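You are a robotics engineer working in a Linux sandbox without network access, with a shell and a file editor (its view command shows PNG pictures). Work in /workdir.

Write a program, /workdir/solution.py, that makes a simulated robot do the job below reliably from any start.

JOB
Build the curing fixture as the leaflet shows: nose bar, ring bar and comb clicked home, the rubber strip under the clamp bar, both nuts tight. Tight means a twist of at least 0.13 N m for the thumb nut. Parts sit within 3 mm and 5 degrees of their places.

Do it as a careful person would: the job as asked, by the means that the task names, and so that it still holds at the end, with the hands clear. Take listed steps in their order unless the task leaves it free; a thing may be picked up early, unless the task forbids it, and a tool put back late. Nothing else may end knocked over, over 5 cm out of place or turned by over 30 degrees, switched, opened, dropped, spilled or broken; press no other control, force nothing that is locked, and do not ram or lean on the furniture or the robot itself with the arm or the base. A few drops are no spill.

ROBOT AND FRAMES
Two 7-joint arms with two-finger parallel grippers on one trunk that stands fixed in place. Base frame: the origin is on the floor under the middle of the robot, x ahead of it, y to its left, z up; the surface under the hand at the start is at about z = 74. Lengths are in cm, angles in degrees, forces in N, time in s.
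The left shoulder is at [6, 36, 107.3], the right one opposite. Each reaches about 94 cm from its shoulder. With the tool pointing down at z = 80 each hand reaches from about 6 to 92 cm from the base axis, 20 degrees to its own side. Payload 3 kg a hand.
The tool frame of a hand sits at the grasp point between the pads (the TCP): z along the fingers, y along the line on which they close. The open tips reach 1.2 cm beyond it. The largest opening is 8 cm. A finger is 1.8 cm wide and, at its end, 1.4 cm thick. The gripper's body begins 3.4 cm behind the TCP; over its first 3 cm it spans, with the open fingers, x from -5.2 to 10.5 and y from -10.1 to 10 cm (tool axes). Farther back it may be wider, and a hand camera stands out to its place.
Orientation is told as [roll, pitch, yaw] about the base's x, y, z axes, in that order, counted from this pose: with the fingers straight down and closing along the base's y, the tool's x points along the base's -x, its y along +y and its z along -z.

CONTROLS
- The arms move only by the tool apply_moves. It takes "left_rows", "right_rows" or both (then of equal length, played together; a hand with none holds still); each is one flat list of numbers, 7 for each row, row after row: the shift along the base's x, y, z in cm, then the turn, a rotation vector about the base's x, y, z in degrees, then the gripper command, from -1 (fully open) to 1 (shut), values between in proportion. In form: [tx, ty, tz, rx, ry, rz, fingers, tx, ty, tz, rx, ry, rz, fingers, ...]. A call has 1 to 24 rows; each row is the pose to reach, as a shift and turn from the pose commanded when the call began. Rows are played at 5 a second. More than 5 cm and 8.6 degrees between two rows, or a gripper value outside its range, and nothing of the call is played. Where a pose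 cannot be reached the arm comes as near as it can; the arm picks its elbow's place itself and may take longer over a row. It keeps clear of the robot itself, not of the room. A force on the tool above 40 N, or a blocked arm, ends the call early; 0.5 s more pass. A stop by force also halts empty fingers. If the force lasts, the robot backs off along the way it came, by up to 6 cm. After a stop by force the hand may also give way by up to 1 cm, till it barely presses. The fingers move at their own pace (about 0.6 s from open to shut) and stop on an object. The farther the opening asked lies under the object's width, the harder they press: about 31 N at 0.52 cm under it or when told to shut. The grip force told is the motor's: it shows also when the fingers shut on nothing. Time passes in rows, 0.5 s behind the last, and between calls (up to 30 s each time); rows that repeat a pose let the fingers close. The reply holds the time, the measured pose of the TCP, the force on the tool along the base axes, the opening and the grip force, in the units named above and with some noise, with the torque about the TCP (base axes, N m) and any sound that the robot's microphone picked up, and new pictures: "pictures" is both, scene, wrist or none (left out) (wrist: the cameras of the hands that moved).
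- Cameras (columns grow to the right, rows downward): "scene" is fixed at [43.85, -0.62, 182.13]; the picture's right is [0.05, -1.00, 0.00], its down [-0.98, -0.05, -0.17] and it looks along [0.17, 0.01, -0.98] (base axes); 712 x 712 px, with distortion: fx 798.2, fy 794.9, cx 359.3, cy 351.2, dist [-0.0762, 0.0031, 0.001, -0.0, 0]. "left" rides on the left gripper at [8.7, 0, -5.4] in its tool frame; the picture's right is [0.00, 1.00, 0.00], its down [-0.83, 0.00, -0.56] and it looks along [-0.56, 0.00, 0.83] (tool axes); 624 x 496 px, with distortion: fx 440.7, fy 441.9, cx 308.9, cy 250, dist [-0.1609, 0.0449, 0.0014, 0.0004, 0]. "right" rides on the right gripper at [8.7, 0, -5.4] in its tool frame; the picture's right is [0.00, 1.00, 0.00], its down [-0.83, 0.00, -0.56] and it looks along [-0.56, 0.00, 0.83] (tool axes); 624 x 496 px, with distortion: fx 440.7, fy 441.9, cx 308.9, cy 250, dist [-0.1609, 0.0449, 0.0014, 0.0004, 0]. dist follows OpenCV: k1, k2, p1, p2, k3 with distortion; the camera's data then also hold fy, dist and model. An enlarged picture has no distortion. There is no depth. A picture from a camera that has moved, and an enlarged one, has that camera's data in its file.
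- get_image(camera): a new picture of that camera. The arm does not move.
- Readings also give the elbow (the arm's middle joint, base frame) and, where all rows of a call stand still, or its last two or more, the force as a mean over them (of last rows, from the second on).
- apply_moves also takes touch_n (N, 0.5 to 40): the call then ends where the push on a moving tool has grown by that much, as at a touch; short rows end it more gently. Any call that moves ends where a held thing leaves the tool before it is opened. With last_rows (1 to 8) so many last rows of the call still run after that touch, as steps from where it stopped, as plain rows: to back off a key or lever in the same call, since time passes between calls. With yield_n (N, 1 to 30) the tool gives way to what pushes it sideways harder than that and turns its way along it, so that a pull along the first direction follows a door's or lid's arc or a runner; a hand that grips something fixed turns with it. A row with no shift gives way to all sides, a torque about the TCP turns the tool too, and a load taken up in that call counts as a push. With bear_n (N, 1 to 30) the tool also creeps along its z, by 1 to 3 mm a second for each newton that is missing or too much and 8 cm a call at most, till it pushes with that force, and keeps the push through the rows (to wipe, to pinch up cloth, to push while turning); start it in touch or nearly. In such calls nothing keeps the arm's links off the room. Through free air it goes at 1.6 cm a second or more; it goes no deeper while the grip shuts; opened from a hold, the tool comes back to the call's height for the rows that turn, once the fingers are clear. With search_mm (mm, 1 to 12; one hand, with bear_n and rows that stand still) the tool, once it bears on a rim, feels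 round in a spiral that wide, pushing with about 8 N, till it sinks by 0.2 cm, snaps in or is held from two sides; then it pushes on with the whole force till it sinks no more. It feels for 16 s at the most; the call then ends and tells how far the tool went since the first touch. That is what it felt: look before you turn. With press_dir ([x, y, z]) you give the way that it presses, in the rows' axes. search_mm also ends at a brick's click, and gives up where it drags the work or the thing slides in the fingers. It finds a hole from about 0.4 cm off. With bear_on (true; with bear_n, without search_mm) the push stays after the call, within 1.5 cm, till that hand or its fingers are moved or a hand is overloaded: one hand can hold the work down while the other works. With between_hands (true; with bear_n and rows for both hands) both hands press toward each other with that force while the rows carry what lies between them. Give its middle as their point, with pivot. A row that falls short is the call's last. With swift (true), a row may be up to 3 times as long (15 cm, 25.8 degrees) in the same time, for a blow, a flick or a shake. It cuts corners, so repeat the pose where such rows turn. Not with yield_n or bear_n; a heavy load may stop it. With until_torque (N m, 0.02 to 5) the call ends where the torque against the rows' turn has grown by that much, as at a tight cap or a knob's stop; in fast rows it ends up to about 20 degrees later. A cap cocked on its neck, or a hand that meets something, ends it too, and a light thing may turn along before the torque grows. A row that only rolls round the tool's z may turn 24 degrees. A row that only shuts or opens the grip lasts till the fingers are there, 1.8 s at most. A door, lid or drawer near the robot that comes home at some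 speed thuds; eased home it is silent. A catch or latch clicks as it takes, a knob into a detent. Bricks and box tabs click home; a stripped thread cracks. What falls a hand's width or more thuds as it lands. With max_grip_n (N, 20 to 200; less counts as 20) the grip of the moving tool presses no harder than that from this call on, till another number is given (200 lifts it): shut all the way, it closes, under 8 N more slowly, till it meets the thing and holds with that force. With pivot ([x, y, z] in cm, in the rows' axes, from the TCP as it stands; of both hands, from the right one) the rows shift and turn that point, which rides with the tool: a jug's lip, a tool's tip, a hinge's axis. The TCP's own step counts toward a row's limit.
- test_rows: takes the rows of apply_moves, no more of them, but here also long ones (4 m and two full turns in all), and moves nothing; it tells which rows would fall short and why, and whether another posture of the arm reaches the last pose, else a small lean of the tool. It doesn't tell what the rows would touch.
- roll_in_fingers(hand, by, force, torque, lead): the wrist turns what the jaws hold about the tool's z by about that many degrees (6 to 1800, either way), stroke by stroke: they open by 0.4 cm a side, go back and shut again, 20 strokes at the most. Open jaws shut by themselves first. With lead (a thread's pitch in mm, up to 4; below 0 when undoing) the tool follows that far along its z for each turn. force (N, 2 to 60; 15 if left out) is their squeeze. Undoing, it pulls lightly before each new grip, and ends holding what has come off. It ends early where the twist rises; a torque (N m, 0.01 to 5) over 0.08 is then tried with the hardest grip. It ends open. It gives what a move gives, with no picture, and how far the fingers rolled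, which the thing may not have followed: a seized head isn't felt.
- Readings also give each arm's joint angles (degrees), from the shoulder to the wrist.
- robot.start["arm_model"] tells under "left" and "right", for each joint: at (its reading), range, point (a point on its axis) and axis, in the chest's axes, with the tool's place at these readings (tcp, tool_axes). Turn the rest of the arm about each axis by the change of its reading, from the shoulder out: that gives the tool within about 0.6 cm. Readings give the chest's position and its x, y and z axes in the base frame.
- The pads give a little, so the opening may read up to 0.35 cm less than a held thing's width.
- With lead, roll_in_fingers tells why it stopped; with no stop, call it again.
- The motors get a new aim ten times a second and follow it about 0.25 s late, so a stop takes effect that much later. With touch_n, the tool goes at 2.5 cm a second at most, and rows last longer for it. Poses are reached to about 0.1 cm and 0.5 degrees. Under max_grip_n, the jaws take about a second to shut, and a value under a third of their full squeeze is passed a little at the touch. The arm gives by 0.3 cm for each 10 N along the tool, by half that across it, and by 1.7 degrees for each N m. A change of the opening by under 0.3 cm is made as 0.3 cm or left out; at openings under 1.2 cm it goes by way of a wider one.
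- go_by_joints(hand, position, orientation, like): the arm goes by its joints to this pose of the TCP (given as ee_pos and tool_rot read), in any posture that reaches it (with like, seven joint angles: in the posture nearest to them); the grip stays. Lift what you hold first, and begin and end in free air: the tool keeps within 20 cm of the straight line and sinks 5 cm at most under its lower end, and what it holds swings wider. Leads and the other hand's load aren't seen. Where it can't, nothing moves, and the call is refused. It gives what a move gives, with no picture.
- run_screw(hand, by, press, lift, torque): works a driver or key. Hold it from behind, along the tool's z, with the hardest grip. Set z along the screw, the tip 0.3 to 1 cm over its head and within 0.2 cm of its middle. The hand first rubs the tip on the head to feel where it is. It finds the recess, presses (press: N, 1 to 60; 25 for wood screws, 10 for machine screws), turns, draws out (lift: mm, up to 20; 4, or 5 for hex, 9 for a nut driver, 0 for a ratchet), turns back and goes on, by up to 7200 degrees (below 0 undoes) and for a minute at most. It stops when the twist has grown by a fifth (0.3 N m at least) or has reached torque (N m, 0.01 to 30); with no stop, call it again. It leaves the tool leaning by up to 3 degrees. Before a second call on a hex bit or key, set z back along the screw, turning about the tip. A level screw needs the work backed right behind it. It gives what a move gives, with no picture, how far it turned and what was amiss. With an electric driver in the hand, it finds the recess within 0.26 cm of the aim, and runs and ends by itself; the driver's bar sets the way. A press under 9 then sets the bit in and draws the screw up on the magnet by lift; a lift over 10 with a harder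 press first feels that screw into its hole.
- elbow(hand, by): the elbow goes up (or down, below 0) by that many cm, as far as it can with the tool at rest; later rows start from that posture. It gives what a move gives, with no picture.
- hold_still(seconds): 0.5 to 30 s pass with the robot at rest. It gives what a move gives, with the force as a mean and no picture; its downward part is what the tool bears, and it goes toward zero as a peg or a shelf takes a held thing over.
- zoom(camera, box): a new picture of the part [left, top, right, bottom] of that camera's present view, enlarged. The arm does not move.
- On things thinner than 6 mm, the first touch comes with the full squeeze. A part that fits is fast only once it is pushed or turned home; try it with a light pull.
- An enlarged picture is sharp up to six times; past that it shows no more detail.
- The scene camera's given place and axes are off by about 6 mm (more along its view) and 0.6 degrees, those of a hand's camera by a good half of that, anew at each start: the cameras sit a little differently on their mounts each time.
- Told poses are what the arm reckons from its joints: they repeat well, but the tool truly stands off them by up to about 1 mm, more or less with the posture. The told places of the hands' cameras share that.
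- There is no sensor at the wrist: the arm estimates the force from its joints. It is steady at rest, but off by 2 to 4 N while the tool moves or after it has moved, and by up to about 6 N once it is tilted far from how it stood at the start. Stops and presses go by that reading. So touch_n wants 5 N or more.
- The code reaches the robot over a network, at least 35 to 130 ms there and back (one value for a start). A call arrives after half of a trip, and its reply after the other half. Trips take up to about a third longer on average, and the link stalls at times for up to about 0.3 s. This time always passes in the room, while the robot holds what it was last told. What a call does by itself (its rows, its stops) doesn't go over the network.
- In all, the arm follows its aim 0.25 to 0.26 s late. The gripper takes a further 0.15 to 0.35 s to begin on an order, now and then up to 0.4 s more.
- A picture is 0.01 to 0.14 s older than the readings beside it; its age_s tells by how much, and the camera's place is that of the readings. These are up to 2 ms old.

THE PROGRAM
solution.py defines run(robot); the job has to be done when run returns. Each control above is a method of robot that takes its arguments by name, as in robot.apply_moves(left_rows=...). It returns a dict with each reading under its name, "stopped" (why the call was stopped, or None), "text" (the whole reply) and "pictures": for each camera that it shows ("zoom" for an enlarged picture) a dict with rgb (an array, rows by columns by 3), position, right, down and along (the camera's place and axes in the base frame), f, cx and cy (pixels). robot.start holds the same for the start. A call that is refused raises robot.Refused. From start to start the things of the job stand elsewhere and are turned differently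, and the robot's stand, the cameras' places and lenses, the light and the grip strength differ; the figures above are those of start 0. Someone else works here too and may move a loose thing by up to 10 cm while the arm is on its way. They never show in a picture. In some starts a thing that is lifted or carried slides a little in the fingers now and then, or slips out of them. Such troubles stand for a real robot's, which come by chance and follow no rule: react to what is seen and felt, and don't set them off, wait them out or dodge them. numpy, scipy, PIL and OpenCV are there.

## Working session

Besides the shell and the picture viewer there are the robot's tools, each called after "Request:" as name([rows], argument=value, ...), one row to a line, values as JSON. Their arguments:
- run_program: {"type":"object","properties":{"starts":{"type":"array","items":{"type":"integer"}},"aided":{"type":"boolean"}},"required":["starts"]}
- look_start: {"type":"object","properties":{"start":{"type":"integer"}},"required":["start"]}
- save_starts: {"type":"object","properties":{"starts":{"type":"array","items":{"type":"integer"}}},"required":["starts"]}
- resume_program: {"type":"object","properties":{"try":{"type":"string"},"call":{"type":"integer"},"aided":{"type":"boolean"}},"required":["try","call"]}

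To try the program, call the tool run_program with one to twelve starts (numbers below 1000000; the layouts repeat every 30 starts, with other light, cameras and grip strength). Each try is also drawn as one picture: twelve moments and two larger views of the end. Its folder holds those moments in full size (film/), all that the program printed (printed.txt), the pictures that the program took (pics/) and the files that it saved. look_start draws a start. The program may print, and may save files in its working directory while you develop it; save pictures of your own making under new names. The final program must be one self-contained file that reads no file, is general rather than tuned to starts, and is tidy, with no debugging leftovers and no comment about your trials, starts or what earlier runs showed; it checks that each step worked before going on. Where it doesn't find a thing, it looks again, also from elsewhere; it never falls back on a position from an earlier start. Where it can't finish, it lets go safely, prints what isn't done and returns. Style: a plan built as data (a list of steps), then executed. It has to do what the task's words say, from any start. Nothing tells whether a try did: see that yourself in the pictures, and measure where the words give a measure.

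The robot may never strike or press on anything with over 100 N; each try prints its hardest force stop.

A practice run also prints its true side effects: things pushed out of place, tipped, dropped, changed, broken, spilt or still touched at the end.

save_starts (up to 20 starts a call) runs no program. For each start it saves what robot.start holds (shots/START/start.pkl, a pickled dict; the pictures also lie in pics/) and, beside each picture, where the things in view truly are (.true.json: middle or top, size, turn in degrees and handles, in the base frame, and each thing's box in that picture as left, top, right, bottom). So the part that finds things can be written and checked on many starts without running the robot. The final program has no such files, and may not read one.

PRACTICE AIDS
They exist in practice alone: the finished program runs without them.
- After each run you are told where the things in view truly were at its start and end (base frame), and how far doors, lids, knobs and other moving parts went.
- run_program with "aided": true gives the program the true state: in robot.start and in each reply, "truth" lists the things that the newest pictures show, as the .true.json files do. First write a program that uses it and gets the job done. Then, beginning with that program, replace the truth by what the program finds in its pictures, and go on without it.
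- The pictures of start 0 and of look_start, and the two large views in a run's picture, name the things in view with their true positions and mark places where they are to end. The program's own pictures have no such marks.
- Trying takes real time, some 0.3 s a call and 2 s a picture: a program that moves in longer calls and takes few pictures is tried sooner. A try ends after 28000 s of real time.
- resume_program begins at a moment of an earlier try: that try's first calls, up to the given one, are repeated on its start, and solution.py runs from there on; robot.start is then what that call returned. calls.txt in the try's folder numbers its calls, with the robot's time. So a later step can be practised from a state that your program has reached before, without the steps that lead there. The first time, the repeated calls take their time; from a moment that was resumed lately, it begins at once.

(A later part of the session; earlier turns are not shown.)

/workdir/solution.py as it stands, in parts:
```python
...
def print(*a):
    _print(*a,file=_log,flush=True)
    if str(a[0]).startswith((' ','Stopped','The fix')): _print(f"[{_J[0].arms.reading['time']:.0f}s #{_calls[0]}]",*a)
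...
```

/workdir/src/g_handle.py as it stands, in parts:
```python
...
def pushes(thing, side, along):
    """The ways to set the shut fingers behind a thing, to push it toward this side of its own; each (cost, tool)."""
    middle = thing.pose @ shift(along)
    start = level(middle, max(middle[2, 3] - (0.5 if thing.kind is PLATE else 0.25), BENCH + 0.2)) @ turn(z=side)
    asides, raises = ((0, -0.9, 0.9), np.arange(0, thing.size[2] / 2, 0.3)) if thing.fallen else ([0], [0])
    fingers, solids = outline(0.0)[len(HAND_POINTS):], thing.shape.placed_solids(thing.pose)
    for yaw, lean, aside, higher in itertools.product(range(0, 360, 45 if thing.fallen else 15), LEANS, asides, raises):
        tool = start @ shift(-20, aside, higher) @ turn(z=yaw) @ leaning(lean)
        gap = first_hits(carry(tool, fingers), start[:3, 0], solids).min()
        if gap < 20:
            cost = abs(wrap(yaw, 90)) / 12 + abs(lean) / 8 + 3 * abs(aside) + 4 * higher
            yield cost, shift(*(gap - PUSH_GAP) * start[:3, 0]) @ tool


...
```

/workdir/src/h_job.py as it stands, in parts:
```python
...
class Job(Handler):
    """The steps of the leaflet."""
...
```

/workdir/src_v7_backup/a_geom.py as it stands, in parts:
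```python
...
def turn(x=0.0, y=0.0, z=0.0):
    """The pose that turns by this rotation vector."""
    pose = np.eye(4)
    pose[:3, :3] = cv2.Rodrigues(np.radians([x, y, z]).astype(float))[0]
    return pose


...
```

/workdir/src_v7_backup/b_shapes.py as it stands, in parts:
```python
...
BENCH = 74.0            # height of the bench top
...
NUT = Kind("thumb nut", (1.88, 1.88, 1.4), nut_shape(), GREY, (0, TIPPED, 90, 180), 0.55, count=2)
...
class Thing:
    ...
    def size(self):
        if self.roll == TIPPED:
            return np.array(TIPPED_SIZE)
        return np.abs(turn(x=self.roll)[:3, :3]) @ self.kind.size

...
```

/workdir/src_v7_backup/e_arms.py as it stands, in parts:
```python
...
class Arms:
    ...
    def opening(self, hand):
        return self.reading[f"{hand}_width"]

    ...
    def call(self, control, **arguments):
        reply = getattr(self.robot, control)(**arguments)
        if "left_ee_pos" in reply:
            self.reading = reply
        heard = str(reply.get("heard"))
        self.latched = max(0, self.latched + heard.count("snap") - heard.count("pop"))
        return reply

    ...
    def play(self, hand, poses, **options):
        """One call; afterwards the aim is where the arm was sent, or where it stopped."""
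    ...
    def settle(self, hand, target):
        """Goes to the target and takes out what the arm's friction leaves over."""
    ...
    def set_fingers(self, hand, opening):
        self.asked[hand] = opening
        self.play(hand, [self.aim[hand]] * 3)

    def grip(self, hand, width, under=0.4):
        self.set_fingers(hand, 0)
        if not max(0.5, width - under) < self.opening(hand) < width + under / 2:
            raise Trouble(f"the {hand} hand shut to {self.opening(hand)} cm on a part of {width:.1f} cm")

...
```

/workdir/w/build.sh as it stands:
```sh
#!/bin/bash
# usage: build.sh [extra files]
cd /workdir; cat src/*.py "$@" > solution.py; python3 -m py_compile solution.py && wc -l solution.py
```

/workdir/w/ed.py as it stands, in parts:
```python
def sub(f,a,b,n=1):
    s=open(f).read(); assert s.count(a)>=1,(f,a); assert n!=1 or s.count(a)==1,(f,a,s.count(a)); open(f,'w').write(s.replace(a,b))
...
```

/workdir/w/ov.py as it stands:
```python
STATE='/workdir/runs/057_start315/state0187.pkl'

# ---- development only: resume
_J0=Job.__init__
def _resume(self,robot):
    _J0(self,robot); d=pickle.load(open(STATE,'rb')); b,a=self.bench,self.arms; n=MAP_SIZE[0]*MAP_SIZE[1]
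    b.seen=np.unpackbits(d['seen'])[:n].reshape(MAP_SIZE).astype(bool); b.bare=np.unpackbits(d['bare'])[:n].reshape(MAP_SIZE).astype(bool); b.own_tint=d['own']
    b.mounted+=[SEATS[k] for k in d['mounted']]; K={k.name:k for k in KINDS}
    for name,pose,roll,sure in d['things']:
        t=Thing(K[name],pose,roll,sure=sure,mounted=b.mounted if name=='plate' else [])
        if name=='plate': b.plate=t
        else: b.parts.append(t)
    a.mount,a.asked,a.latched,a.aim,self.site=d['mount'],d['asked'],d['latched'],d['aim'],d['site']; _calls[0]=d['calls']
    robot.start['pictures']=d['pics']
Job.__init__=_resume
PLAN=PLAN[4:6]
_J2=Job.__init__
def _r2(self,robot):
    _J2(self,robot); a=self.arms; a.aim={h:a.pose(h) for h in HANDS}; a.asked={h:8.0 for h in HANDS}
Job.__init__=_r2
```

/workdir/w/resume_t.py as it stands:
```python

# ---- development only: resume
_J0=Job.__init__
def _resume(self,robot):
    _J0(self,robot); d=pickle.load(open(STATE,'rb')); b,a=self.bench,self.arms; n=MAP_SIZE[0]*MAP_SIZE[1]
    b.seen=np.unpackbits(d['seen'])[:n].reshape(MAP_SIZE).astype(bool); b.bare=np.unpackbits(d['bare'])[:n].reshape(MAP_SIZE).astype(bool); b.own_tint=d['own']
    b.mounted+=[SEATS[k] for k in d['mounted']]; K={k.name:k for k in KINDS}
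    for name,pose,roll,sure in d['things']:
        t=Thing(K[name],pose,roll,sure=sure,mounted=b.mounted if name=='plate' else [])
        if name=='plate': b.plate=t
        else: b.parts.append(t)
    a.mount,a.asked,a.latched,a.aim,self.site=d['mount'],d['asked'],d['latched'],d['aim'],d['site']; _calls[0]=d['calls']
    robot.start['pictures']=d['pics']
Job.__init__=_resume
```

```bash
cd /workdir; python3 - <<'E'
import sys; sys.path.insert(0,'w')
from ed import *
sub('src/g_handle.py',"0.25), BENCH + 0.2)) @ turn(z=side)","0.25), BENCH + 0.35)) @ turn(z=side)")
E
awk 'length>120' src/*.py; cd w; (OMP_NUM_THREADS=1 timeout 560 python3 moved_mc.py 1 4 054 > mc1.txt &  OMP_NUM_THREADS=1 timeout 560 python3 moved_mc.py 2 4 057 > mc2.txt; wait); cat mc1.txt mc2.txt
```

```text
054_start290 ['thumb@79:0', 'thumb@78:0', 'nose @74:0'] 4s
054_start300 ['nose @85:0', 'thumb@86:0', 'clamp@76:0', 'thumb@72:0'] 5s
054_start301 ['thumb@66:0', 'thumb@71:0', 'ring @62:0', 'clamp@64:0'] 2s
054_start302 ['thumb@71:0', 'nose @68:0', 'comb@64:0', 'rubbe@63:0'] 2s
054_start303 ['clamp@64:0', 'thumb@67:0', 'ring @51:0', 'thumb@54:0'] 2s
054_start304 ['rubbe@76:0', 'ring @77:0', 'clamp@70:0', 'thumb@65:0'] 2s
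054_start305 ['T', 'p', 'comb@86:2', 'p', 'nose @79:1', 'ring @79:0', 'thumb@78:0'] 23s
054_start306 ['nose @61:0', 'clamp@64:0', 'comb@55:0', 'ring @51:0'] 1s
054_start307 ['p', 'T', 'p', 'p', 'ring @73:4', 'thumb@57:0', 'rubbe@62:0', 'thumb@55:0'] 70s
054_start308 ['p', 'T', 'p', 'clamp@84:3', 'thumb@78:0', 'nose @82:0', 'comb@79:0'] 121s
054_start309 ['thumb nut:NONE!!! [ 96.27 -22.04] r91 h-159', 'comb@75:0', 'rubbe@78:0', 'clamp@68:0'] 15s
054_start310 ['p', 'thumb@81:1', 'ring @67:0', 'rubbe@66:0', 'clamp@64:0'] 17s
1 of 47
057_start311 ['thumb@73:0', 'rubbe@67:0', 'clamp@64:0', 'nose @70:0'] 2s
057_start312 ['thumb@76:0', 'clamp@78:0', 'comb@75:0', 'nose @73:0'] 2s
057_start313 ['thumb@64:0', 'rubbe@63:0', 'thumb@63:0', 'ring @59:0'] 2s
057_start314 ['clamp@73:0', 'thumb@70:0', 'rubbe@64:0', 'ring @64:0'] 2s
057_start315 ['ring @83:0', 'clamp@77:0', 'nose @76:0', 'thumb@79:0'] 3s
057_start316 ['ring @73:0', 'clamp@61:0', 'thumb@63:0', 'thumb@58:0'] 3s
057_start317 ['thumb@65:0', 'clamp@60:0', 'thumb@57:0', 'rubbe@62:0'] 2s
057_start318 ['clamp@74:0', 'ring @67:0', 'thumb@64:0', 'rubbe@62:0'] 2s
057_start319 ['p', 'clamp@82:1', 'nose @79:0', 'thumb@67:0', 'ring @65:0'] 18s
057_start320 ['thumb@80:0', 'p', 'comb@83:1', 'thumb@74:0', 'nose @75:0'] 9s
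057_start321 ['thumb@82:0', 'T', 'p', 'comb@84:2', 'p', 'clamp@82:1', 'thumb@66:0'] 23s
057_start322 ['thumb@64:0', 'nose @65:0', 'rubbe@61:0', 'comb@59:0'] 2s
0 of 48
```

```bash
cd /workdir; w/build.sh w/dev.py
```

```text
2244 solution.py
```

Request:
run_program(starts=[323,324,325,326,327,328,329,330,331,332,333,334])

```text
start 323: the program ran to its end; ended at 1187 s after 601 calls; force stops 0; side effects: none; picture: runs/062_start323/film.png
truly, at the start (base frame, cm): fixture plate middle [47.2, -0.8, 76.6], turned -95.0 degrees; rubber strip middle [53.5, 16.2, 74.4], turned 167.0 degrees; clamp bar middle [65.6, 27.0, 74.4], turned 91.0 degrees; slotted nose bar middle [60.3, -15.5, 74.4], turned 5.0 degrees; brass ring bar middle [43.0, 13.8, 74.4], turned -56.0 degrees; cord comb middle [59.4, 6.5, 74.5], turned -39.0 degrees; thumb nut middle [67.7, -7.9, 74.7], turned 95.0 degrees; thumb nut middle [59.9, -5.0, 74.7], turned 59.0 degrees; blue connector middle [59.0, 43.0, 77.2], turned -90.0 degrees; beige connector middle [59.0, 46.2, 77.2], turned -90.0 degrees; blue connector middle [59.0, 49.4, 77.2], turned -90.0 degrees; teal connector middle [59.0, 52.6, 77.2], turned -90.0 degrees; connector rack middle [59.0, 51.0, 74.8], turned -90.0 degrees; beige connector middle [59.0, 55.8, 77.2], turned -90.0 degrees; holder knob middle [68.5, 55.0, 75.4], turned -90.0 degrees; leaflet middle [84.0, -0.9, 87.3], turned -88.0 degrees
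truly, at the end (base frame, cm): fixture plate middle [45.5, -3.3, 76.6], turned 177.0 degrees; rubber strip middle [45.8, 1.4, 77.1], turned 177.0 degrees; clamp bar middle [45.8, 1.4, 77.9], turned 177.0 degrees; slotted nose bar middle [45.3, -8.1, 77.2], turned -3.0 degrees; brass ring bar middle [45.4, -4.9, 77.2], turned 177.0 degrees; cord comb middle [45.6, -1.9, 77.7], turned -3.0 degrees; thumb nut middle [41.5, 1.6, 79.0], turned 46.0 degrees; thumb nut middle [49.9, 1.2, 79.0], turned -41.0 degrees; blue connector middle [59.0, 43.0, 77.2], turned -90.0 degrees; beige connector middle [59.0, 46.2, 77.2], turned -90.0 degrees; blue connector middle [59.0, 49.4, 77.2], turned -90.0 degrees; connector rack middle [59.0, 51.0, 74.8], turned -90.0 degrees
[56s #36]   the plate slipped out of the right hand
[209s #125]   the ring bar slipped out of the right hand
[1187s #601] The fixture is built.

start 324: the program ran to its end; ended at 1265 s after 614 calls; force stops 1, the hardest at 40 N; side effects: none; picture: runs/062_start324/film.png
truly, at the start (base frame, cm): fixture plate middle [45.7, 0.0, 76.6], turned 47.0 degrees; rubber strip middle [68.3, 0.7, 74.4], turned 87.0 degrees; clamp bar middle [70.0, 30.6, 74.4], turned 39.0 degrees; slotted nose bar middle [54.3, -12.7, 74.4], turned -154.0 degrees; brass ring bar middle [54.4, 16.5, 74.4], turned 16.0 degrees; cord comb middle [59.4, -19.8, 74.5], turned -162.0 degrees; thumb nut middle [56.8, 0.9, 74.7], turned 96.0 degrees; thumb nut middle [42.5, -12.9, 74.7], turned -116.0 degrees; blue connector middle [59.0, 43.0, 77.2], turned -90.0 degrees; beige connector middle [59.0, 46.2, 77.2], turned -90.0 degrees; blue connector middle [59.0, 49.4, 77.2], turned -90.0 degrees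; teal connector middle [59.0, 52.6, 77.2], turned -90.0 degrees; connector rack middle [59.0, 51.0, 74.8], turned -90.0 degrees; beige connector middle [59.0, 55.8, 77.2], turned -90.0 degrees; holder knob middle [68.5, 55.0, 75.4], turned -90.0 degrees; leaflet middle [86.0, 1.4, 87.3], turned -89.0 degrees
truly, at the end (base frame, cm): fixture plate middle [46.1, 0.5, 76.6], turned -8.0 degrees; rubber strip middle [45.4, -4.1, 77.1], turned 172.0 degrees; clamp bar middle [45.4, -4.1, 77.9], turned 172.0 degrees; slotted nose bar middle [46.7, 5.3, 77.2], turned -8.0 degrees; brass ring bar middle [46.3, 2.1, 77.2], turned -8.0 degrees; cord comb middle [45.8, -0.9, 77.7], turned 172.0 degrees; thumb nut middle [49.5, -4.7, 79.0], turned -26.0 degrees; thumb nut middle [41.2, -3.5, 79.0], turned 100.0 degrees; blue connector middle [59.0, 43.0, 77.2], turned -90.0 degrees; beige connector middle [59.0, 46.2, 77.2], turned -90.0 degrees; blue connector middle [59.0, 49.4, 77.2], turned -90.0 degrees; teal connector middle [59.0, 52.6, 77.2], turned -90.0 degrees; connector rack middle [59.0, 51.0, 74.8], turned -90.0 degrees; beige connector middle [59.0, 55.8, 77.2], turned -90.0 degrees
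[137s #73]   the nose bar slipped out of the right hand
[167s #86]   the right hand shut to 0.0 cm on a part of 2.0 cm
[198s #101]   the nose bar slipped out of the right hand
[393s #238]  push rubber strip ('rubber strip', array([-5.99,  0.35]), '', 'left', '(68.59,0.65,74.40 h86.6)', '(62.60,1.01,74.40 h86.6)')
[1265s #614] The fixture is built.

start 325: the program ran to its end; ended at 1139 s after 570 calls; force stops 0; side effects: none; picture: runs/062_start325/film.png
truly, at the start (base frame, cm): fixture plate middle [49.7, -16.7, 76.6], turned -14.0 degrees; rubber strip middle [66.2, -10.6, 74.4], turned 179.0 degrees; clamp bar middle [56.6, -3.3, 74.4], turned -168.0 degrees; slotted nose bar middle [64.0, -30.6, 74.4], turned 54.0 degrees; brass ring bar middle [66.0, 7.2, 74.4], turned 70.0 degrees; cord comb middle [53.4, 8.3, 74.5], turned -144.0 degrees; thumb nut middle [48.4, -36.0, 74.7], turned 177.0 degrees; thumb nut middle [59.2, -15.4, 74.7], turned -147.0 degrees; blue connector middle [59.0, 33.0, 77.2], turned -90.0 degrees; beige connector middle [59.0, 36.2, 77.2], turned -90.0 degrees; blue connector middle [59.0, 39.4, 77.2], turned -90.0 degrees; leaflet middle [85.0, -13.3, 87.3], turned -96.0 degrees
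truly, at the end (base frame, cm): fixture plate middle [45.9, -9.0, 76.6], turned -9.0 degrees; rubber strip middle [45.2, -13.7, 77.1], turned 172.0 degrees; clamp bar middle [45.2, -13.7, 77.9], turned 171.0 degrees; slotted nose bar middle [46.6, -4.2, 77.2], turned -9.0 degrees; brass ring bar middle [46.1, -7.4, 77.2], turned -8.0 degrees; cord comb middle [45.7, -10.4, 77.7], turned 171.0 degrees; thumb nut middle [49.3, -14.3, 79.0], turned -30.0 degrees; thumb nut middle [41.0, -13.0, 79.0], turned 176.0 degrees; beige connector middle [59.0, 36.2, 77.2], turned -90.0 degrees; blue connector middle [59.0, 39.4, 77.2], turned -90.0 degrees; blue connector middle [59.0, 33.0, 77.2], turned -90.0 degrees; teal connector middle [59.0, 42.6, 77.2], turned -90.0 degrees; connector rack middle [59.0, 41.0, 74.8], turned -90.0 degrees; holder knob middle [68.5, 45.0, 75.4], turned -90.0 degrees; leaflet middle [85.0, -13.3, 87.3], turned -96.0 degrees; leaflet middle [86.3, 61.0, 87.3], turned -90.0 degrees
[201s #126]   the ring bar slipped out of the left hand
[1139s #570] The fixture is built.

start 326: the program ran to its end; ended at 1197 s after 598 calls; force stops 0; side effects: none; picture: runs/062_start326/film.png
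truly, at the start (base frame, cm): fixture plate middle [67.5, 1.0, 76.6], turned -90.0 degrees; rubber strip middle [72.6, 24.9, 74.4], turned 63.0 degrees; clamp bar middle [80.6, 25.3, 74.4], turned 119.0 degrees; slotted nose bar middle [46.3, -0.2, 74.4], turned 119.0 degrees; brass ring bar middle [79.2, 8.1, 74.4], turned -63.0 degrees; cord comb middle [65.8, -18.1, 74.5], turned 52.0 degrees; thumb nut middle [65.8, 14.4, 74.7], turned 172.0 degrees; thumb nut middle [66.4, -10.9, 74.7], turned -119.0 degrees; blue connector middle [69.0, 43.0, 77.2], turned -90.0 degrees; beige connector middle [69.0, 46.2, 77.2], turned -90.0 degrees; blue connector middle [69.0, 49.4, 77.2], turned -90.0 degrees; teal connector middle [69.0, 52.6, 77.2], turned -90.0 degrees; connector rack middle [69.0, 51.0, 74.8], turned -90.0 degrees
truly, at the end (base frame, cm): fixture plate middle [48.5, 0.1, 76.6], turned -11.0 degrees; rubber strip middle [47.6, -4.6, 77.1], turned 169.0 degrees; clamp bar middle [47.6, -4.5, 77.9], turned 169.0 degrees; slotted nose bar middle [49.5, 4.8, 77.2], turned 169.0 degrees; brass ring bar middle [48.8, 1.6, 77.2], turned -11.0 degrees; cord comb middle [48.3, -1.3, 77.7], turned -11.0 degrees; thumb nut middle [43.5, -3.7, 79.0], turned 19.0 degrees; thumb nut middle [51.8, -5.3, 79.0], turned 17.0 degrees
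[89s #52]   the plate slipped out of the left hand
[115s #67]   the plate slipped out of the left hand
[256s #145]  push ring bar ('ring bar', array([-5.35, -2.72]), '', 'left', '(79.39,8.51,74.45 h116.9)', '(74.04,5.80,74.45 h116.9)')
[444s #273]   the clamp bar slipped out of the left hand
[1197s #598] The fixture is built.

start 327: the program ran to its end; ended at 1250 s after 654 calls; force stops 0; side effects: none; picture: runs/062_start327/film.png
truly, at the start (base frame, cm): fixture plate middle [61.7, -3.3, 76.6], turned 38.0 degrees; rubber strip middle [38.9, 0.4, 74.4], turned -27.0 degrees; clamp bar middle [67.7, 9.5, 74.4], turned -8.0 degrees; slotted nose bar middle [42.9, 9.6, 74.4], turned -19.0 degrees; brass ring bar middle [43.2, -8.6, 74.4], turned 22.0 degrees; cord comb middle [50.1, -3.3, 74.5], turned -92.0 degrees; thumb nut middle [67.6, -20.9, 74.7], turned 93.0 degrees; thumb nut middle [50.1, -26.5, 74.7], turned -116.0 degrees; blue connector middle [59.0, 38.0, 77.2], turned -90.0 degrees; beige connector middle [59.0, 41.2, 77.2], turned -90.0 degrees; blue connector middle [59.0, 44.4, 77.2], turned -90.0 degrees; teal connector middle [59.0, 47.6, 77.2], turned -90.0 degrees; connector rack middle [59.0, 46.0, 74.8], turned -90.0 degrees; holder knob middle [68.5, 50.0, 75.4], turned -90.0 degrees
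truly, at the end (base frame, cm): fixture plate middle [56.0, -0.7, 76.6], turned -8.0 degrees; rubber strip middle [55.3, -5.4, 77.1], turned 171.0 degrees; clamp bar middle [55.3, -5.4, 77.9], turned -9.0 degrees; slotted nose bar middle [56.7, 4.0, 77.2], turned 172.0 degrees; brass ring bar middle [56.3, 0.9, 77.2], turned 172.0 degrees; cord comb middle [55.8, -2.1, 77.7], turned -8.0 degrees; thumb nut middle [59.5, -6.0, 79.0], turned -26.0 degrees; thumb nut middle [51.2, -4.8, 79.0], turned -77.0 degrees; blue connector middle [59.0, 38.0, 77.2], turned -90.0 degrees; beige connector middle [59.0, 41.2, 77.2], turned -90.0 degrees; connector rack middle [59.0, 46.0, 74.8], turned -90.0 degrees
[1250s #654] The fixture is built.

start 328: the program ran to its end; ended at 1247 s after 626 calls; force stops 0; side effects: none; picture: runs/062_start328/film.png
truly, at the start (base frame, cm): fixture plate middle [56.9, -0.4, 76.6], turned 105.0 degrees; rubber strip middle [44.9, 17.6, 74.4], turned -94.0 degrees; clamp bar middle [71.6, 12.7, 74.4], turned 57.0 degrees; slotted nose bar middle [45.1, -11.9, 74.4], turned 158.0 degrees; brass ring bar middle [72.4, 4.6, 74.4], turned 179.0 degrees; cord comb middle [48.3, -22.8, 74.5], turned 85.0 degrees; thumb nut middle [72.5, -10.4, 74.7], turned 157.0 degrees; thumb nut middle [60.7, -15.3, 74.7], turned -11.0 degrees; blue connector middle [64.0, 38.0, 77.2], turned -90.0 degrees; beige connector middle [64.0, 41.2, 77.2], turned -90.0 degrees; blue connector middle [64.0, 44.4, 77.2], turned -90.0 degrees; teal connector middle [64.0, 47.6, 77.2], turned -90.0 degrees; connector rack middle [64.0, 46.0, 74.8], turned -90.0 degrees; beige connector middle [64.0, 50.8, 77.2], turned -90.0 degrees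; holder knob middle [73.5, 50.0, 75.4], turned -90.0 degrees
truly, at the end (base frame, cm): fixture plate middle [48.8, -0.1, 76.6], turned 180.0 degrees; rubber strip middle [48.7, 4.7, 77.1], turned -180.0 degrees; clamp bar middle [48.7, 4.6, 77.9], turned -180.0 degrees; slotted nose bar middle [48.8, -4.9, 77.2], turned 180.0 degrees; brass ring bar middle [48.8, -1.7, 77.2], turned 180.0 degrees; cord comb middle [48.8, 1.3, 77.7], turned 0.0 degrees; thumb nut middle [44.6, 4.6, 79.0], turned 107.0 degrees; thumb nut middle [53.0, 4.6, 79.0], turned -118.0 degrees; blue connector middle [64.0, 38.0, 77.2], turned -90.0 degrees; connector rack middle [64.0, 46.0, 74.8], turned -90.0 degrees; leaflet middle [89.4, -13.3, 87.3], turned -90.0 degrees
[1246s #626] The fixture is built.

start 329: the program ran to its end; ended at 1248 s after 643 calls; force stops 0; side effects: none; picture: runs/062_start329/film.png
truly, at the start (base frame, cm): fixture plate middle [61.4, -8.1, 76.6], turned -164.0 degrees; rubber strip middle [52.5, 8.3, 74.4], turned -94.0 degrees; clamp bar middle [41.2, 5.9, 74.4], turned 24.0 degrees; slotted nose bar middle [38.2, -25.3, 74.4], turned 1.0 degrees; brass ring bar middle [42.8, -13.2, 74.4], turned -64.0 degrees; cord comb middle [47.5, -29.6, 74.5], turned 101.0 degrees; thumb nut middle [64.5, -27.8, 74.7], turned -145.0 degrees; thumb nut middle [54.8, -22.3, 74.7], turned -100.0 degrees; blue connector middle [59.0, 33.0, 77.2], turned -90.0 degrees; beige connector middle [59.0, 36.2, 77.2], turned -90.0 degrees; connector rack middle [59.0, 41.0, 74.8], turned -90.0 degrees; leaflet middle [85.0, -16.0, 87.3], turned -92.0 degrees
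truly, at the end (base frame, cm): fixture plate middle [52.0, -7.1, 76.6], turned 176.0 degrees; rubber strip middle [52.3, -2.3, 77.1], turned -4.0 degrees; clamp bar middle [52.3, -2.3, 77.9], turned -4.0 degrees; slotted nose bar middle [51.7, -11.9, 77.2], turned -4.0 degrees; brass ring bar middle [51.9, -8.7, 77.2], turned -4.0 degrees; cord comb middle [52.1, -5.7, 77.7], turned -4.0 degrees; thumb nut middle [48.1, -2.1, 79.0], turned 141.0 degrees; thumb nut middle [56.5, -2.6, 79.0], turned 142.0 degrees; beige connector middle [59.0, 36.2, 77.2], turned -90.0 degrees; blue connector middle [59.0, 39.4, 77.2], turned -90.0 degrees; blue connector middle [59.0, 33.0, 77.2], turned -90.0 degrees; teal connector middle [59.0, 42.6, 77.2], turned -90.0 degrees; connector rack middle [59.0, 41.0, 74.8], turned -90.0 degrees; leaflet middle [85.0, -16.0, 87.3], turned -92.0 degrees; leaflet middle [86.3, 61.0, 87.3], turned -90.0 degrees
[135s #71]   the left hand shut to 0.0 cm on a part of 2.0 cm
[1248s #643] The fixture is built.

start 330: the program ran to its end; ended at 1185 s after 556 calls; force stops 1, the hardest at 40 N; side effects: none; picture: runs/062_start330/film.png
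truly, at the start (base frame, cm): fixture plate middle [59.3, -13.7, 76.6], turned 55.0 degrees; rubber strip middle [64.2, 25.1, 74.4], turned 156.0 degrees; clamp bar middle [79.9, 23.3, 74.4], turned 138.0 degrees; slotted nose bar middle [86.0, -29.1, 74.4], turned 24.0 degrees; brass ring bar middle [57.2, 10.6, 74.4], turned 30.0 degrees; cord comb middle [68.6, 7.0, 74.5], turned -160.0 degrees; thumb nut middle [77.1, -1.9, 74.7], turned 120.0 degrees; thumb nut middle [68.2, -0.2, 74.7], turned 86.0 degrees
truly, at the end (base frame, cm): fixture plate middle [49.6, -4.7, 76.6], turned -10.0 degrees; rubber strip middle [48.7, -9.3, 77.1], turned -11.0 degrees; clamp bar middle [48.7, -9.4, 77.9], turned -11.0 degrees; slotted nose bar middle [50.5, 0.0, 77.2], turned -10.0 degrees; brass ring bar middle [49.9, -3.2, 77.2], turned 170.0 degrees; cord comb middle [49.4, -6.1, 77.7], turned -10.0 degrees; thumb nut middle [52.9, -10.1, 79.0], turned -59.0 degrees; thumb nut middle [44.6, -8.6, 79.0], turned 69.0 degrees; blue connector middle [74.0, 43.0, 77.2], turned -90.0 degrees; beige connector middle [74.0, 46.2, 77.2], turned -90.0 degrees; connector rack middle [74.0, 51.0, 74.8], turned -90.0 degrees
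[68s #40]   the right arm was stopped: stopped in row 1 (right hand): the force on the tool passed its limit at 40 N (the readings are from after the stop); the commanded pose is now the measured one
[1185s #556] The fixture is built.

start 331: the program ran to its end; ended at 1079 s after 522 calls; force stops 0; side effects: none; picture: runs/062_start331/film.png
truly, at the start (base frame, cm): fixture plate middle [50.5, -3.4, 76.6], turned -170.0 degrees; rubber strip middle [55.1, 11.7, 74.4], turned -110.0 degrees; clamp bar middle [62.2, 30.1, 74.4], turned -60.0 degrees; slotted nose bar middle [40.4, -17.4, 74.4], turned 145.0 degrees; brass ring bar middle [66.8, 21.8, 74.4], turned -177.0 degrees; cord comb middle [57.5, -23.4, 74.5], turned -135.0 degrees; thumb nut middle [64.2, 4.0, 74.7], turned -137.0 degrees; thumb nut middle [62.4, -0.4, 74.7], turned 53.0 degrees; blue connector middle [59.0, 43.0, 77.2], turned -90.0 degrees; beige connector middle [59.0, 46.2, 77.2], turned -90.0 degrees; blue connector middle [59.0, 49.4, 77.2], turned -90.0 degrees; teal connector middle [59.0, 52.6, 77.2], turned -90.0 degrees; connector rack middle [59.0, 51.0, 74.8], turned -90.0 degrees; leaflet middle [85.1, -1.2, 87.3], turned -84.0 degrees; beige connector middle [59.0, 55.8, 77.2], turned -90.0 degrees; teal connector middle [59.0, 59.0, 77.2], turned -90.0 degrees
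truly, at the end (base frame, cm): fixture plate middle [50.9, -4.1, 76.6], turned -172.0 degrees; rubber strip middle [50.1, 0.5, 77.1], turned -171.0 degrees; clamp bar middle [50.1, 0.5, 77.9], turned -171.0 degrees; slotted nose bar middle [51.6, -8.8, 77.2], turned 8.0 degrees; brass ring bar middle [51.1, -5.7, 77.2], turned 8.0 degrees; cord comb middle [50.7, -2.7, 77.7], turned -172.0 degrees; thumb nut middle [46.0, 0.0, 79.0], turned 2.0 degrees; thumb nut middle [54.3, 1.2, 79.0], turned -46.0 degrees; blue connector middle [59.0, 43.0, 77.2], turned -90.0 degrees; beige connector middle [59.0, 46.2, 77.2], turned -90.0 degrees; blue connector middle [59.0, 49.4, 77.2], turned -90.0 degrees; teal connector middle [59.0, 52.6, 77.2], turned -90.0 degrees; connector rack middle [59.0, 51.0, 74.8], turned -90.0 degrees
[1079s #522] The fixture is built.

start 332: the program ran to its end; ended at 1116 s after 525 calls; force stops 0; side effects: none; picture: runs/062_start332/film.png
truly, at the start (base frame, cm): fixture plate middle [51.1, 32.0, 76.6], turned 67.0 degrees; rubber strip middle [62.8, 19.1, 74.4], turned 14.0 degrees; clamp bar middle [50.9, 3.7, 74.4], turned 57.0 degrees; slotted nose bar middle [71.4, -21.5, 74.4], turned -165.0 degrees; brass ring bar middle [49.8, 13.8, 74.4], turned -157.0 degrees; cord comb middle [60.0, -6.9, 74.5], turned -55.0 degrees; thumb nut middle [61.8, 29.9, 74.7], turned 119.0 degrees; thumb nut middle [67.7, 7.6, 74.7], turned -28.0 degrees; blue connector middle [59.0, 48.0, 77.2], turned -90.0 degrees; beige connector middle [59.0, 51.2, 77.2], turned -90.0 degrees; blue connector middle [59.0, 54.4, 77.2], turned -90.0 degrees; teal connector middle [59.0, 57.6, 77.2], turned -90.0 degrees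; beige connector middle [59.0, 60.8, 77.2], turned -90.0 degrees; connector rack middle [59.0, 56.0, 74.8], turned -90.0 degrees; leaflet middle [82.9, 10.8, 87.3], turned -89.0 degrees; teal connector middle [59.0, 64.0, 77.2], turned -90.0 degrees
truly, at the end (base frame, cm): fixture plate middle [45.4, -9.4, 76.6], turned -12.0 degrees; rubber strip middle [44.5, -14.0, 77.1], turned 168.0 degrees; clamp bar middle [44.4, -14.0, 77.9], turned -12.0 degrees; slotted nose bar middle [46.4, -4.7, 77.2], turned 168.0 degrees; brass ring bar middle [45.8, -7.8, 77.2], turned 168.0 degrees; cord comb middle [45.1, -10.8, 77.7], turned 168.0 degrees; thumb nut middle [40.4, -13.1, 79.0], turned -89.0 degrees; thumb nut middle [48.6, -14.9, 79.0], turned 127.0 degrees; blue connector middle [59.0, 48.0, 77.2], turned -90.0 degrees; beige connector middle [59.0, 51.2, 77.2], turned -90.0 degrees; blue connector middle [59.0, 54.4, 77.2], turned -90.0 degrees; teal connector middle [59.0, 57.6, 77.2], turned -90.0 degrees; connector rack middle [59.0, 56.0, 74.8], turned -90.0 degrees; leaflet middle [82.9, 10.8, 87.3], turned -89.0 degrees
[1116s #525] The fixture is built.

start 333: the program ran to its end; ended at 1381 s after 700 calls; force stops 0; side effects: none; picture: runs/062_start333/film.png
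truly, at the start (base frame, cm): fixture plate middle [65.6, -0.8, 76.6], turned 103.0 degrees; rubber strip middle [43.9, 7.8, 74.4], turned 62.0 degrees; clamp bar middle [63.3, 16.4, 74.4], turned 81.0 degrees; slotted nose bar middle [55.1, -29.3, 74.4], turned -75.0 degrees; brass ring bar middle [50.6, -2.3, 74.4], turned 13.0 degrees; cord comb middle [41.9, -10.0, 74.5], turned 134.0 degrees; thumb nut middle [56.0, -15.6, 74.7], turned 85.0 degrees; thumb nut middle [59.5, -10.4, 74.7], turned 15.0 degrees; blue connector middle [64.0, 38.0, 77.2], turned -90.0 degrees; beige connector middle [64.0, 41.2, 77.2], turned -90.0 degrees; blue connector middle [64.0, 44.4, 77.2], turned -90.0 degrees; teal connector middle [64.0, 47.6, 77.2], turned -90.0 degrees; connector rack middle [64.0, 46.0, 74.8], turned -90.0 degrees; beige connector middle [64.0, 50.8, 77.2], turned -90.0 degrees; teal connector middle [64.0, 54.0, 77.2], turned -90.0 degrees; holder knob middle [73.5, 50.0, 75.4], turned -90.0 degrees
truly, at the end (base frame, cm): fixture plate middle [46.2, 8.6, 76.6], turned 176.0 degrees; rubber strip middle [46.6, 13.3, 77.1], turned 175.0 degrees; clamp bar middle [46.6, 13.2, 77.9], turned 176.0 degrees; slotted nose bar middle [45.8, 3.8, 77.2], turned -4.0 degrees; brass ring bar middle [46.1, 7.0, 77.2], turned 176.0 degrees; cord comb middle [46.3, 10.0, 77.7], turned 176.0 degrees; thumb nut middle [42.4, 13.6, 79.1], turned -164.0 degrees; thumb nut middle [50.8, 13.0, 79.0], turned -135.0 degrees; blue connector middle [64.0, 38.0, 77.2], turned -90.0 degrees; beige connector middle [64.0, 41.2, 77.2], turned -90.0 degrees; blue connector middle [64.0, 44.4, 77.2], turned -90.0 degrees; teal connector middle [64.0, 47.6, 77.2], turned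 -90.0 degrees; connector rack middle [64.0, 46.0, 74.8], turned -90.0 degrees
[85s #50]   the plate slipped out of the left hand
[241s #142]   the ring bar slipped out of the right hand
[410s #239]   the ring bar slipped out of the right hand
[421s #246]  push ring bar ('ring bar', array([ 5.99, -0.27]), '', 'left', '(43.75,0.13,74.45 h177.4)', '(49.74,-0.14,74.45 h177.4)')
[1381s #700] The fixture is built.

start 334: the program ran to its end; ended at 1093 s after 519 calls; force stops 0; side effects: none; picture: runs/062_start334/film.png
truly, at the start (base frame, cm): fixture plate middle [56.5, 3.5, 76.6], turned -145.0 degrees; rubber strip middle [74.8, 0.3, 74.4], turned -13.0 degrees; clamp bar middle [65.0, -9.4, 74.4], turned -19.0 degrees; slotted nose bar middle [55.3, -17.3, 74.4], turned -106.0 degrees; brass ring bar middle [77.6, -19.7, 74.4], turned -42.0 degrees; cord comb middle [61.6, -32.6, 74.5], turned 13.0 degrees; thumb nut middle [62.8, -17.4, 74.7], turned -87.0 degrees; thumb nut middle [66.9, -21.4, 74.7], turned 100.0 degrees; blue connector middle [69.0, 33.0, 77.2], turned -90.0 degrees; beige connector middle [69.0, 36.2, 77.2], turned -90.0 degrees; blue connector middle [69.0, 39.4, 77.2], turned -90.0 degrees; teal connector middle [69.0, 42.6, 77.2], turned -90.0 degrees; connector rack middle [69.0, 41.0, 74.8], turned -90.0 degrees; beige connector middle [69.0, 45.8, 77.2], turned -90.0 degrees; teal connector middle [69.0, 49.0, 77.2], turned -90.0 degrees; holder knob middle [78.5, 45.0, 75.4], turned -90.0 degrees
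truly, at the end (base frame, cm): fixture plate middle [48.4, 0.7, 76.6], turned 176.0 degrees; rubber strip middle [48.7, 5.4, 77.1], turned -4.0 degrees; clamp bar middle [48.7, 5.4, 77.9], turned -4.0 degrees; slotted nose bar middle [48.0, -4.1, 77.2], turned 176.0 degrees; brass ring bar middle [48.3, -0.9, 77.2], turned 176.0 degrees; cord comb middle [48.5, 2.1, 77.7], turned -4.0 degrees; thumb nut middle [52.9, 5.0, 79.0], turned 130.0 degrees; thumb nut middle [44.5, 5.7, 79.0], turned 28.0 degrees; beige connector middle [69.0, 36.2, 77.2], turned -90.0 degrees; blue connector middle [69.0, 39.4, 77.2], turned -90.0 degrees; blue connector middle [69.0, 33.0, 77.2], turned -90.0 degrees; teal connector middle [69.0, 42.6, 77.2], turned -90.0 degrees; beige connector middle [69.0, 45.8, 77.2], turned -90.0 degrees; connector rack middle [69.0, 41.0, 74.8], turned -90.0 degrees; teal connector middle [69.0, 49.0, 77.2], turned -90.0 degrees; holder knob middle [78.5, 45.0, 75.4], turned -90.0 degrees
[254s #159]   the right hand shut to 0.0 cm on a part of 1.8 cm
[1093s #519] The fixture is built.
```

```bash
cd /workdir/runs; sed -n "$(grep -n 'set the first nut' 062_start333/log.txt | cut -d: -f1),\$p" 062_start333/log.txt | grep -v -e " load " -e approach -e "sight " -e note -e take | cut -c1-170 | head -110; grep -B4 -A2 "40 N" 062_start330/log.txt 062_start324/log.txt | cut -c1-250
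```

```text
set the first nut on its stud
  [805s #485] lower right (50.09,13.67,80.47 h-132.2) mouth 0.32
  [807s #486] apply_moves right {'bear_n': 10} pos [50.21, 13.68, 80.44] F [-1.8, -1.4, 10.1] w 1.69   
  [807s #486] lowered to [-0.08 -0.08  0.03 -0.04  0.04  0.06]
  [813s #491] seat thumb nut foot 2.133 [0.91]
  [813s #491] step ended 
run the first nut down
  [814s #493] seat thumb nut foot 2.123 [0.91]
  [882s #499] roll_in_fingers right {'hand': 'right', 'by': 1800, 'force': 15, 'torque': 0.1, 'lead': 0.8} pos [50.13, 13.45, 80.49] F [0.8, 1.5, 0.4] w 2.81 1020.0  
  [889s #503] seat thumb nut foot 1.901 [0.91]
  [958s #509] roll_in_fingers right {'hand': 'right', 'by': np.float64(1086.6148012316025), 'force': 15, 'torque': 0.1, 'lead': 0.8} pos [50.42, 13.07, 80.31] F [0.4, 0.1
  [963s #511] step ended 
set the second nut on its stud
  [989s #532] lower right (42.04,13.67,80.62 h-82.0) mouth 0.32
  [991s #533] apply_moves right {'bear_n': 10} pos [42.06, 13.77, 80.6] F [-1.3, -3.8, 9.4] w 1.69   
  [991s #533] lowered to [-0.1  -0.04  0.02  0.21  0.08  0.17]
  [996s #538] seat thumb nut foot 2.115 [0.96]
  [996s #538] step ended 
run the second nut down
  [998s #540] seat thumb nut foot 2.117 [0.94]
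  [1066s #546] POSTURE right [78.7, 37.8, -25.2, 111.3, 27.3, 36.8, 118.6] [14.41, -11.88, 127.71] [42.16, 13.57, 80.48]
  [1066s #546] roll_in_fingers right {'hand': 'right', 'by': 1800, 'force': 15, 'torque': 0.1, 'lead': 0.8} pos [42.16, 13.57, 80.48] F [0.9, 0.0, -1.2] w 2.81 1080.0  
  [1075s #550] seat thumb nut foot 1.875 [0.96]
  [1140s #554] roll_in_fingers right {'hand': 'right', 'by': np.float64(967.2197325484625), 'force': 15, 'torque': 0.1, 'lead': 0.8} pos [42.09, 13.57, 80.32] F [1.6, 0.5
  [1144s #556] step ended 
tighten the first nut
  [1164s #565] bear_down right 7.199999999999999 8.2 [ 0.05  0.03 -0.07] [2.1, 39.7, 40.2, 131.6, 27.3, -5.9, -75.5] -9
  [1166s #566] apply_moves right {'bear_n': 12.0, 'bear_on': True, 'press_dir': [0, 0, -1]} pos [48.52, 2.78, 79.14] F [-0.9, -1.5, 13.0] w 0.0   
  [1173s #572] torque 0.3  12.8
  [1179s #574] stroke 40.1 False 1.79
  [1183s #576] torque 0.19  12.8
  [1189s #578] stroke 40.0 False 1.81
  [1192s #580] torque 0.24  13.5
  [1198s #582] stroke 40.0 False 1.81
  [1203s #586] torque 0.04  12.8
  [1206s #588] stroke 5.9 True 1.81
  [1207s #589] torque 0.24 held 12.6
  [1208s #590] torque 0.27 held 12.6
  [1210s #591] torque 0.2 held 12.6
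  [1211s #592] torque 0.2 held 12.6
  [1214s #594] torque 0.25  12.7
  [1219s #596] stroke 25.4 True 1.79
  [1220s #597] torque 0.37 held 12.5
  [1222s #598] torque 0.24 held 12.4
  [1223s #599] torque 0.25 held 12.5
  [1224s #600] torque 0.39 held 12.5
  [1229s #604] torque 0.19  10.2
  [1234s #606] stroke 18.2 True 1.79
  [1235s #607] torque 0.41 held 12.5
  [1236s #608] torque 0.42 held 12.4
  [1238s #609] torque 0.36 held 12.3
  [1239s #610] torque 0.45 held 12.4
  [1243s #614] torque 0.1  11.4
  [1248s #616] stroke 17.1 True 1.71
  [1249s #617] torque 0.31 held 12.4
  [1251s #618] torque 0.3 held 12.5
  [1252s #619] torque 0.22 held 12.4
  [1253s #620] torque 0.25 held 12.5
  [1258s #624] torque 0.14  12.3
  [1264s #626] stroke 25.8 True 1.69
  [1265s #627] torque 0.36 held 12.4
  [1266s #628] torque 0.41 held 12.3
  [1274s #632] step ended 
tighten the second nut
  [1287s #638] bear_down right 7.199999999999999 7.2 [-0.01 -0.04  0.  ] [10.4, 37.1, 27.2, 118.7, 28.2, 30.5, -114.9] 26
  [1288s #639] apply_moves right {'bear_n': 12.0, 'bear_on': True, 'press_dir': [0, 0, -1]} pos [49.17, 3.0, 79.11] F [-1.8, -2.2, 12.3] w 0.0   
  [1294s #645] torque 0.0  12.0
  [1299s #647] stroke 10.9 True 1.81
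  [1300s #648] torque 0.27 held 11.9
  [1304s #652] torque 0.09  12.4
  [1310s #654] stroke 22.0 True 1.77
  [1311s #655] torque 0.27 held 11.0
  [1320s #659] step ended 
try the first nut again
  [1335s #668] bear_down right 7.199999999999999 8.6 [-0.07 -0.02  0.01] [1.5, 40.4, 40.4, 131.4, 25.1, -6.3, -74.2] -9
  [1337s #669] apply_moves right {'bear_n': 12.0, 'bear_on': True, 'press_dir': [0, 0, -1]} pos [48.77, 2.97, 79.14] F [-0.1, -1.2, 11.0] w 0.0   
  [1343s #675] torque 0.29  12.7
  [1349s #677] stroke 28.1 True 1.69
  [1350s #678] torque 0.44 held 12.6
  [1351s #679] torque 0.41 held 12.6
  [1352s #680] torque 0.45 held 12.7
  [1354s #681] torque 0.38 held 12.8
  [1358s #685] torque 0.0  13.0
  [1361s #687] stroke 2.9 True 1.79
  [1362s #688] torque 0.43 held 10.9
  [1366s #692] torque 0.2  13.5
  [1369s #694] stroke 4.0 True 1.79
  [1370s #695] torque 0.39 held 12.8
  [1378s #699] step ended 
make sure that all catches still hold
  [1378s #699] step ended 
  [1381s #700] step ended 
The fixture is built.
062_start330/log.txt-  [44s #27] approach plate  right [ 0.   -1.4   1.35 -0.   -0.    0.  ] open 3.16 -12 50.8
062_start330/log.txt-  [51s #29] sight plate 0 0.89 (58.98,-13.43,76.70 h55.4) moved [-0.43  0.23  0.18] o001
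062_start330/log.txt-  [59s #36] take right plate w 1.68 pose [-0.04  1.55 -1.33 -0.   -0.   -0.08] seen-pose [-0.02 -0.   -0.01 -0.14  0.54 -0.03] True [0.54, 0.28, 0.45, 0.62] roll 0 stripes 0.0
062_start330/log.txt-  [61s #37] put_down right plate (49.84,-6.55,78.03 h-179.9)
062_start330/log.txt:  [68s #40] apply_moves right {} pos [49.87, -6.52, 77.98] F [0.5, -1.3, 0.3] w 3.1   stopped in row 1 (right hand): the force on the tool passed its limit at 40 N (the reading
062_start330/log.txt:  the right arm was stopped: stopped in row 1 (right hand): the force on the tool passed its limit at 40 N (the readings are from after the stop); the commanded pose is now the measured one
062_start330/log.txt-  [73s #42] look_over 64 -14
062_start330/log.txt-  [76s #45] note plate 0 0.89 (49.85,-4.57,76.70 h0.0) True
--
062_start324/log.txt-  [371s #217] sight plate 0 0.98 (45.95,0.46,76.70 h-0.1) moved [ 0.15 -0.02  0.1 ] o022
062_start324/log.txt-  [374s #221] load comb True [0.77, 0.79] corr [ 0.01  0.01  0.03 -0.02  0.03  0.15] o023
062_start324/log.txt-  [374s #221] sight plate 0 0.98 (45.98,0.47,76.70 h-0.1) moved [0.06 0.02 0.18] o024
062_start324/log.txt-  [378s #224] lower right (46.06,-0.96,78.57 h179.3) mouth 0.42
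062_start324/log.txt:  [379s #225] apply_moves right {'bear_n': 10} pos [46.09, -0.96, 78.68] F [-1.2, -1.2, 1.7] w 1.04   stopped in row 4 (right hand): the force on the tool passed its limit at 40 N (the reading
062_start324/log.txt-  [379s #225] lowered to [-0.03 -0.   -0.11 -0.07  0.13 -0.17]
062_start324/log.txt-  [381s #227] note comb 0 0.00 (45.95,-0.95,77.92 h-0.1) False
```

```bash
cd /workdir; ls runs/062_start333/state06*; (echo "STATE='/workdir/runs/062_start333/state0659.pkl'"; cat w/resume_t.py; cat <<'E'
def _truth(a,hand):
    r=a.call('get_image',camera=hand)
    T=r['truth']; T=T['things'] if isinstance(T,dict) and 'things' in T else T
    if isinstance(T,dict): T=[t for v in T.values() for t in (v['things'] if isinstance(v,dict) else v)]
    return [(t['centre'],t.get('turn',t.get('yaw',{k:v for k,v in t.items() if 'deg' in k or 'turn' in k}))) for t in T if 'nut' in t['name']]
def _twist(self,hand,start):
    arms=self.arms
    for k in range(12):
        arms.settle(hand,start); t0=[arms.reading[hand+'_wrist_torque'][2]]
        tr=_truth(arms,hand)
        arms.grip(hand,NUT.size[1]); t0.append(arms.reading[hand+'_wrist_torque'][2]); ts=[]
        for j in range(5):
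            arms.play(hand,[start@turn(z=4*j+2)]+[start@turn(z=4*j+4)]*3); ts.append(arms.reading[hand+'_wrist_torque'][2])
        print(' ',tr,t0,ts,arms.opening(hand),arms.reading[hand+'_grasp_force'])
        arms.set_fingers(hand,NUT.size[1]+.9)
Job.twist=_twist
PLAN=[PLAN[17]]
E
) > w/ov.py;  w/build.sh w/dev.py w/ov.py; python3 -c "
import json,glob
print(json.load(open(sorted(glob.glob('/workdir/shots/0/pics/*.true.json'))[0]))['things'][6])"
```

```text
runs/062_start333/state0632.pkl
runs/062_start333/state0659.pkl
runs/062_start333/state0699.pkl
2276 solution.py
{'name': 'thumb nut', 'centre': [77.1, -1.9, 74.7], 'size': [1.9, 1.9, 1.4], 'yaw': 120.0, 'tilt': 0, 'foot_top_z': [74.0, 75.4], 'box': [14, 261, 33, 279]}
```

Request:
resume_program(try="062_start333", call=659, aided=true)

```text
start 333: the program ran to its end; ended at 1493 s after 136 calls; force stops 0; side effects: none; picture: runs/063_start333/film.png
truly, at the start (base frame, cm): fixture plate middle [65.6, -0.8, 76.6], turned 103.0 degrees; rubber strip middle [43.9, 7.8, 74.4], turned 62.0 degrees; clamp bar middle [63.3, 16.4, 74.4], turned 81.0 degrees; slotted nose bar middle [55.1, -29.3, 74.4], turned -75.0 degrees; brass ring bar middle [50.6, -2.3, 74.4], turned 13.0 degrees; cord comb middle [41.9, -10.0, 74.5], turned 134.0 degrees; thumb nut middle [56.0, -15.6, 74.7], turned 85.0 degrees; thumb nut middle [59.5, -10.4, 74.7], turned 15.0 degrees; blue connector middle [64.0, 38.0, 77.2], turned -90.0 degrees; beige connector middle [64.0, 41.2, 77.2], turned -90.0 degrees; blue connector middle [64.0, 44.4, 77.2], turned -90.0 degrees; teal connector middle [64.0, 47.6, 77.2], turned -90.0 degrees; connector rack middle [64.0, 46.0, 74.8], turned -90.0 degrees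; beige connector middle [64.0, 50.8, 77.2], turned -90.0 degrees; teal connector middle [64.0, 54.0, 77.2], turned -90.0 degrees; holder knob middle [73.5, 50.0, 75.4], turned -90.0 degrees
truly, at the end (base frame, cm): fixture plate middle [46.2, 8.6, 76.6], turned 176.0 degrees; rubber strip middle [46.6, 13.3, 77.1], turned 176.0 degrees; clamp bar middle [46.6, 13.2, 77.9], turned 176.0 degrees; slotted nose bar middle [45.9, 3.8, 77.2], turned -4.0 degrees; brass ring bar middle [46.1, 7.0, 77.2], turned 176.0 degrees; cord comb middle [46.3, 10.0, 77.7], turned 177.0 degrees; thumb nut middle [42.3, 13.5, 79.0], turned 13.0 degrees; thumb nut middle [50.7, 13.0, 79.0], turned -129.0 degrees; blue connector middle [64.0, 38.0, 77.2], turned -90.0 degrees; beige connector middle [64.0, 41.2, 77.2], turned -90.0 degrees; blue connector middle [64.0, 44.4, 77.2], turned -90.0 degrees; connector rack middle [64.0, 46.0, 74.8], turned -90.0 degrees; teal connector middle [64.0, 47.6, 77.2], turned -90.0 degrees
[1346s #677]   [([42.3, 13.5, 79.1], -163.0), ([50.7, 13.0, 79.0], -130.0)] [0.26, 0.27] [0.33, 0.08, 0.25, 0.14, 0.18] 1.79 33.7
[1359s #688]   [([42.3, 13.6, 79.1], 177.0), ([50.7, 13.0, 79.0], -130.0)] [0.25, 0.24] [0.11, 0.11, 0.16, 0.21, 0.27] 1.77 33.1
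[1372s #699]   [([42.3, 13.6, 79.0], 156.0), ([50.7, 13.0, 79.0], -130.0)] [0.23, 0.24] [0.2, 0.18, 0.11, 0.23, 0.21] 1.75 33.5
[1384s #709]   [([42.3, 13.5, 79.0], 137.0), ([50.7, 13.0, 79.0], -129.0)] [0.26, 0.25] [0.26, 0.22, 0.33, 0.29, 0.55] 1.79 33.2
[1396s #719]   [([42.3, 13.5, 79.0], 117.0), ([50.7, 13.0, 79.0], -129.0)] [0.32, 0.3] [0.28, 0.11, 0.17, 0.25, 0.3] 1.69 33.3
[1409s #730]   [([42.3, 13.5, 79.0], 101.0), ([50.7, 13.0, 79.0], -129.0)] [0.32, 0.27] [0.1, 0.16, 0.16, 0.27, 0.24] 1.81 33.2
[1421s #739]   [([42.3, 13.5, 79.0], 81.0), ([50.7, 13.0, 79.0], -129.0)] [0.41, 0.43] [0.33, 0.21, 0.23, 0.25, 0.08] 1.69 32.8
[1434s #750]   [([42.3, 13.5, 79.0], 59.0), ([50.7, 13.0, 79.0], -129.0)] [0.12, 0.11] [0.28, 0.17, 0.28, 0.34, 0.15] 1.81 32.8
[1445s #759]   [([42.3, 13.5, 79.0], 39.0), ([50.7, 13.0, 79.0], -129.0)] [0.24, 0.3] [0.31, 0.29, 0.34, 0.4, 0.43] 1.75 32.9
[1457s #769]   [([42.3, 13.5, 79.0], 19.0), ([50.7, 13.0, 79.0], -129.0)] [0.31, 0.29] [0.06, 0.04, 0.17, 0.34, 0.26] 1.69 33.0
[1470s #780]   [([42.4, 13.6, 79.0], 13.0), ([50.8, 13.0, 79.0], -130.0)] [0.31, 0.3] [0.25, 0.15, 0.18, 0.29, 0.42] 1.69 33.1
[1482s #790]   [([42.4, 13.6, 79.0], 13.0), ([50.7, 13.0, 79.0], -129.0)] [0.17, 0.23] [0.2, 0.14, 0.15, 0.24, 0.32] 1.69 32.7
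[1492s #795] The fixture is built.
```

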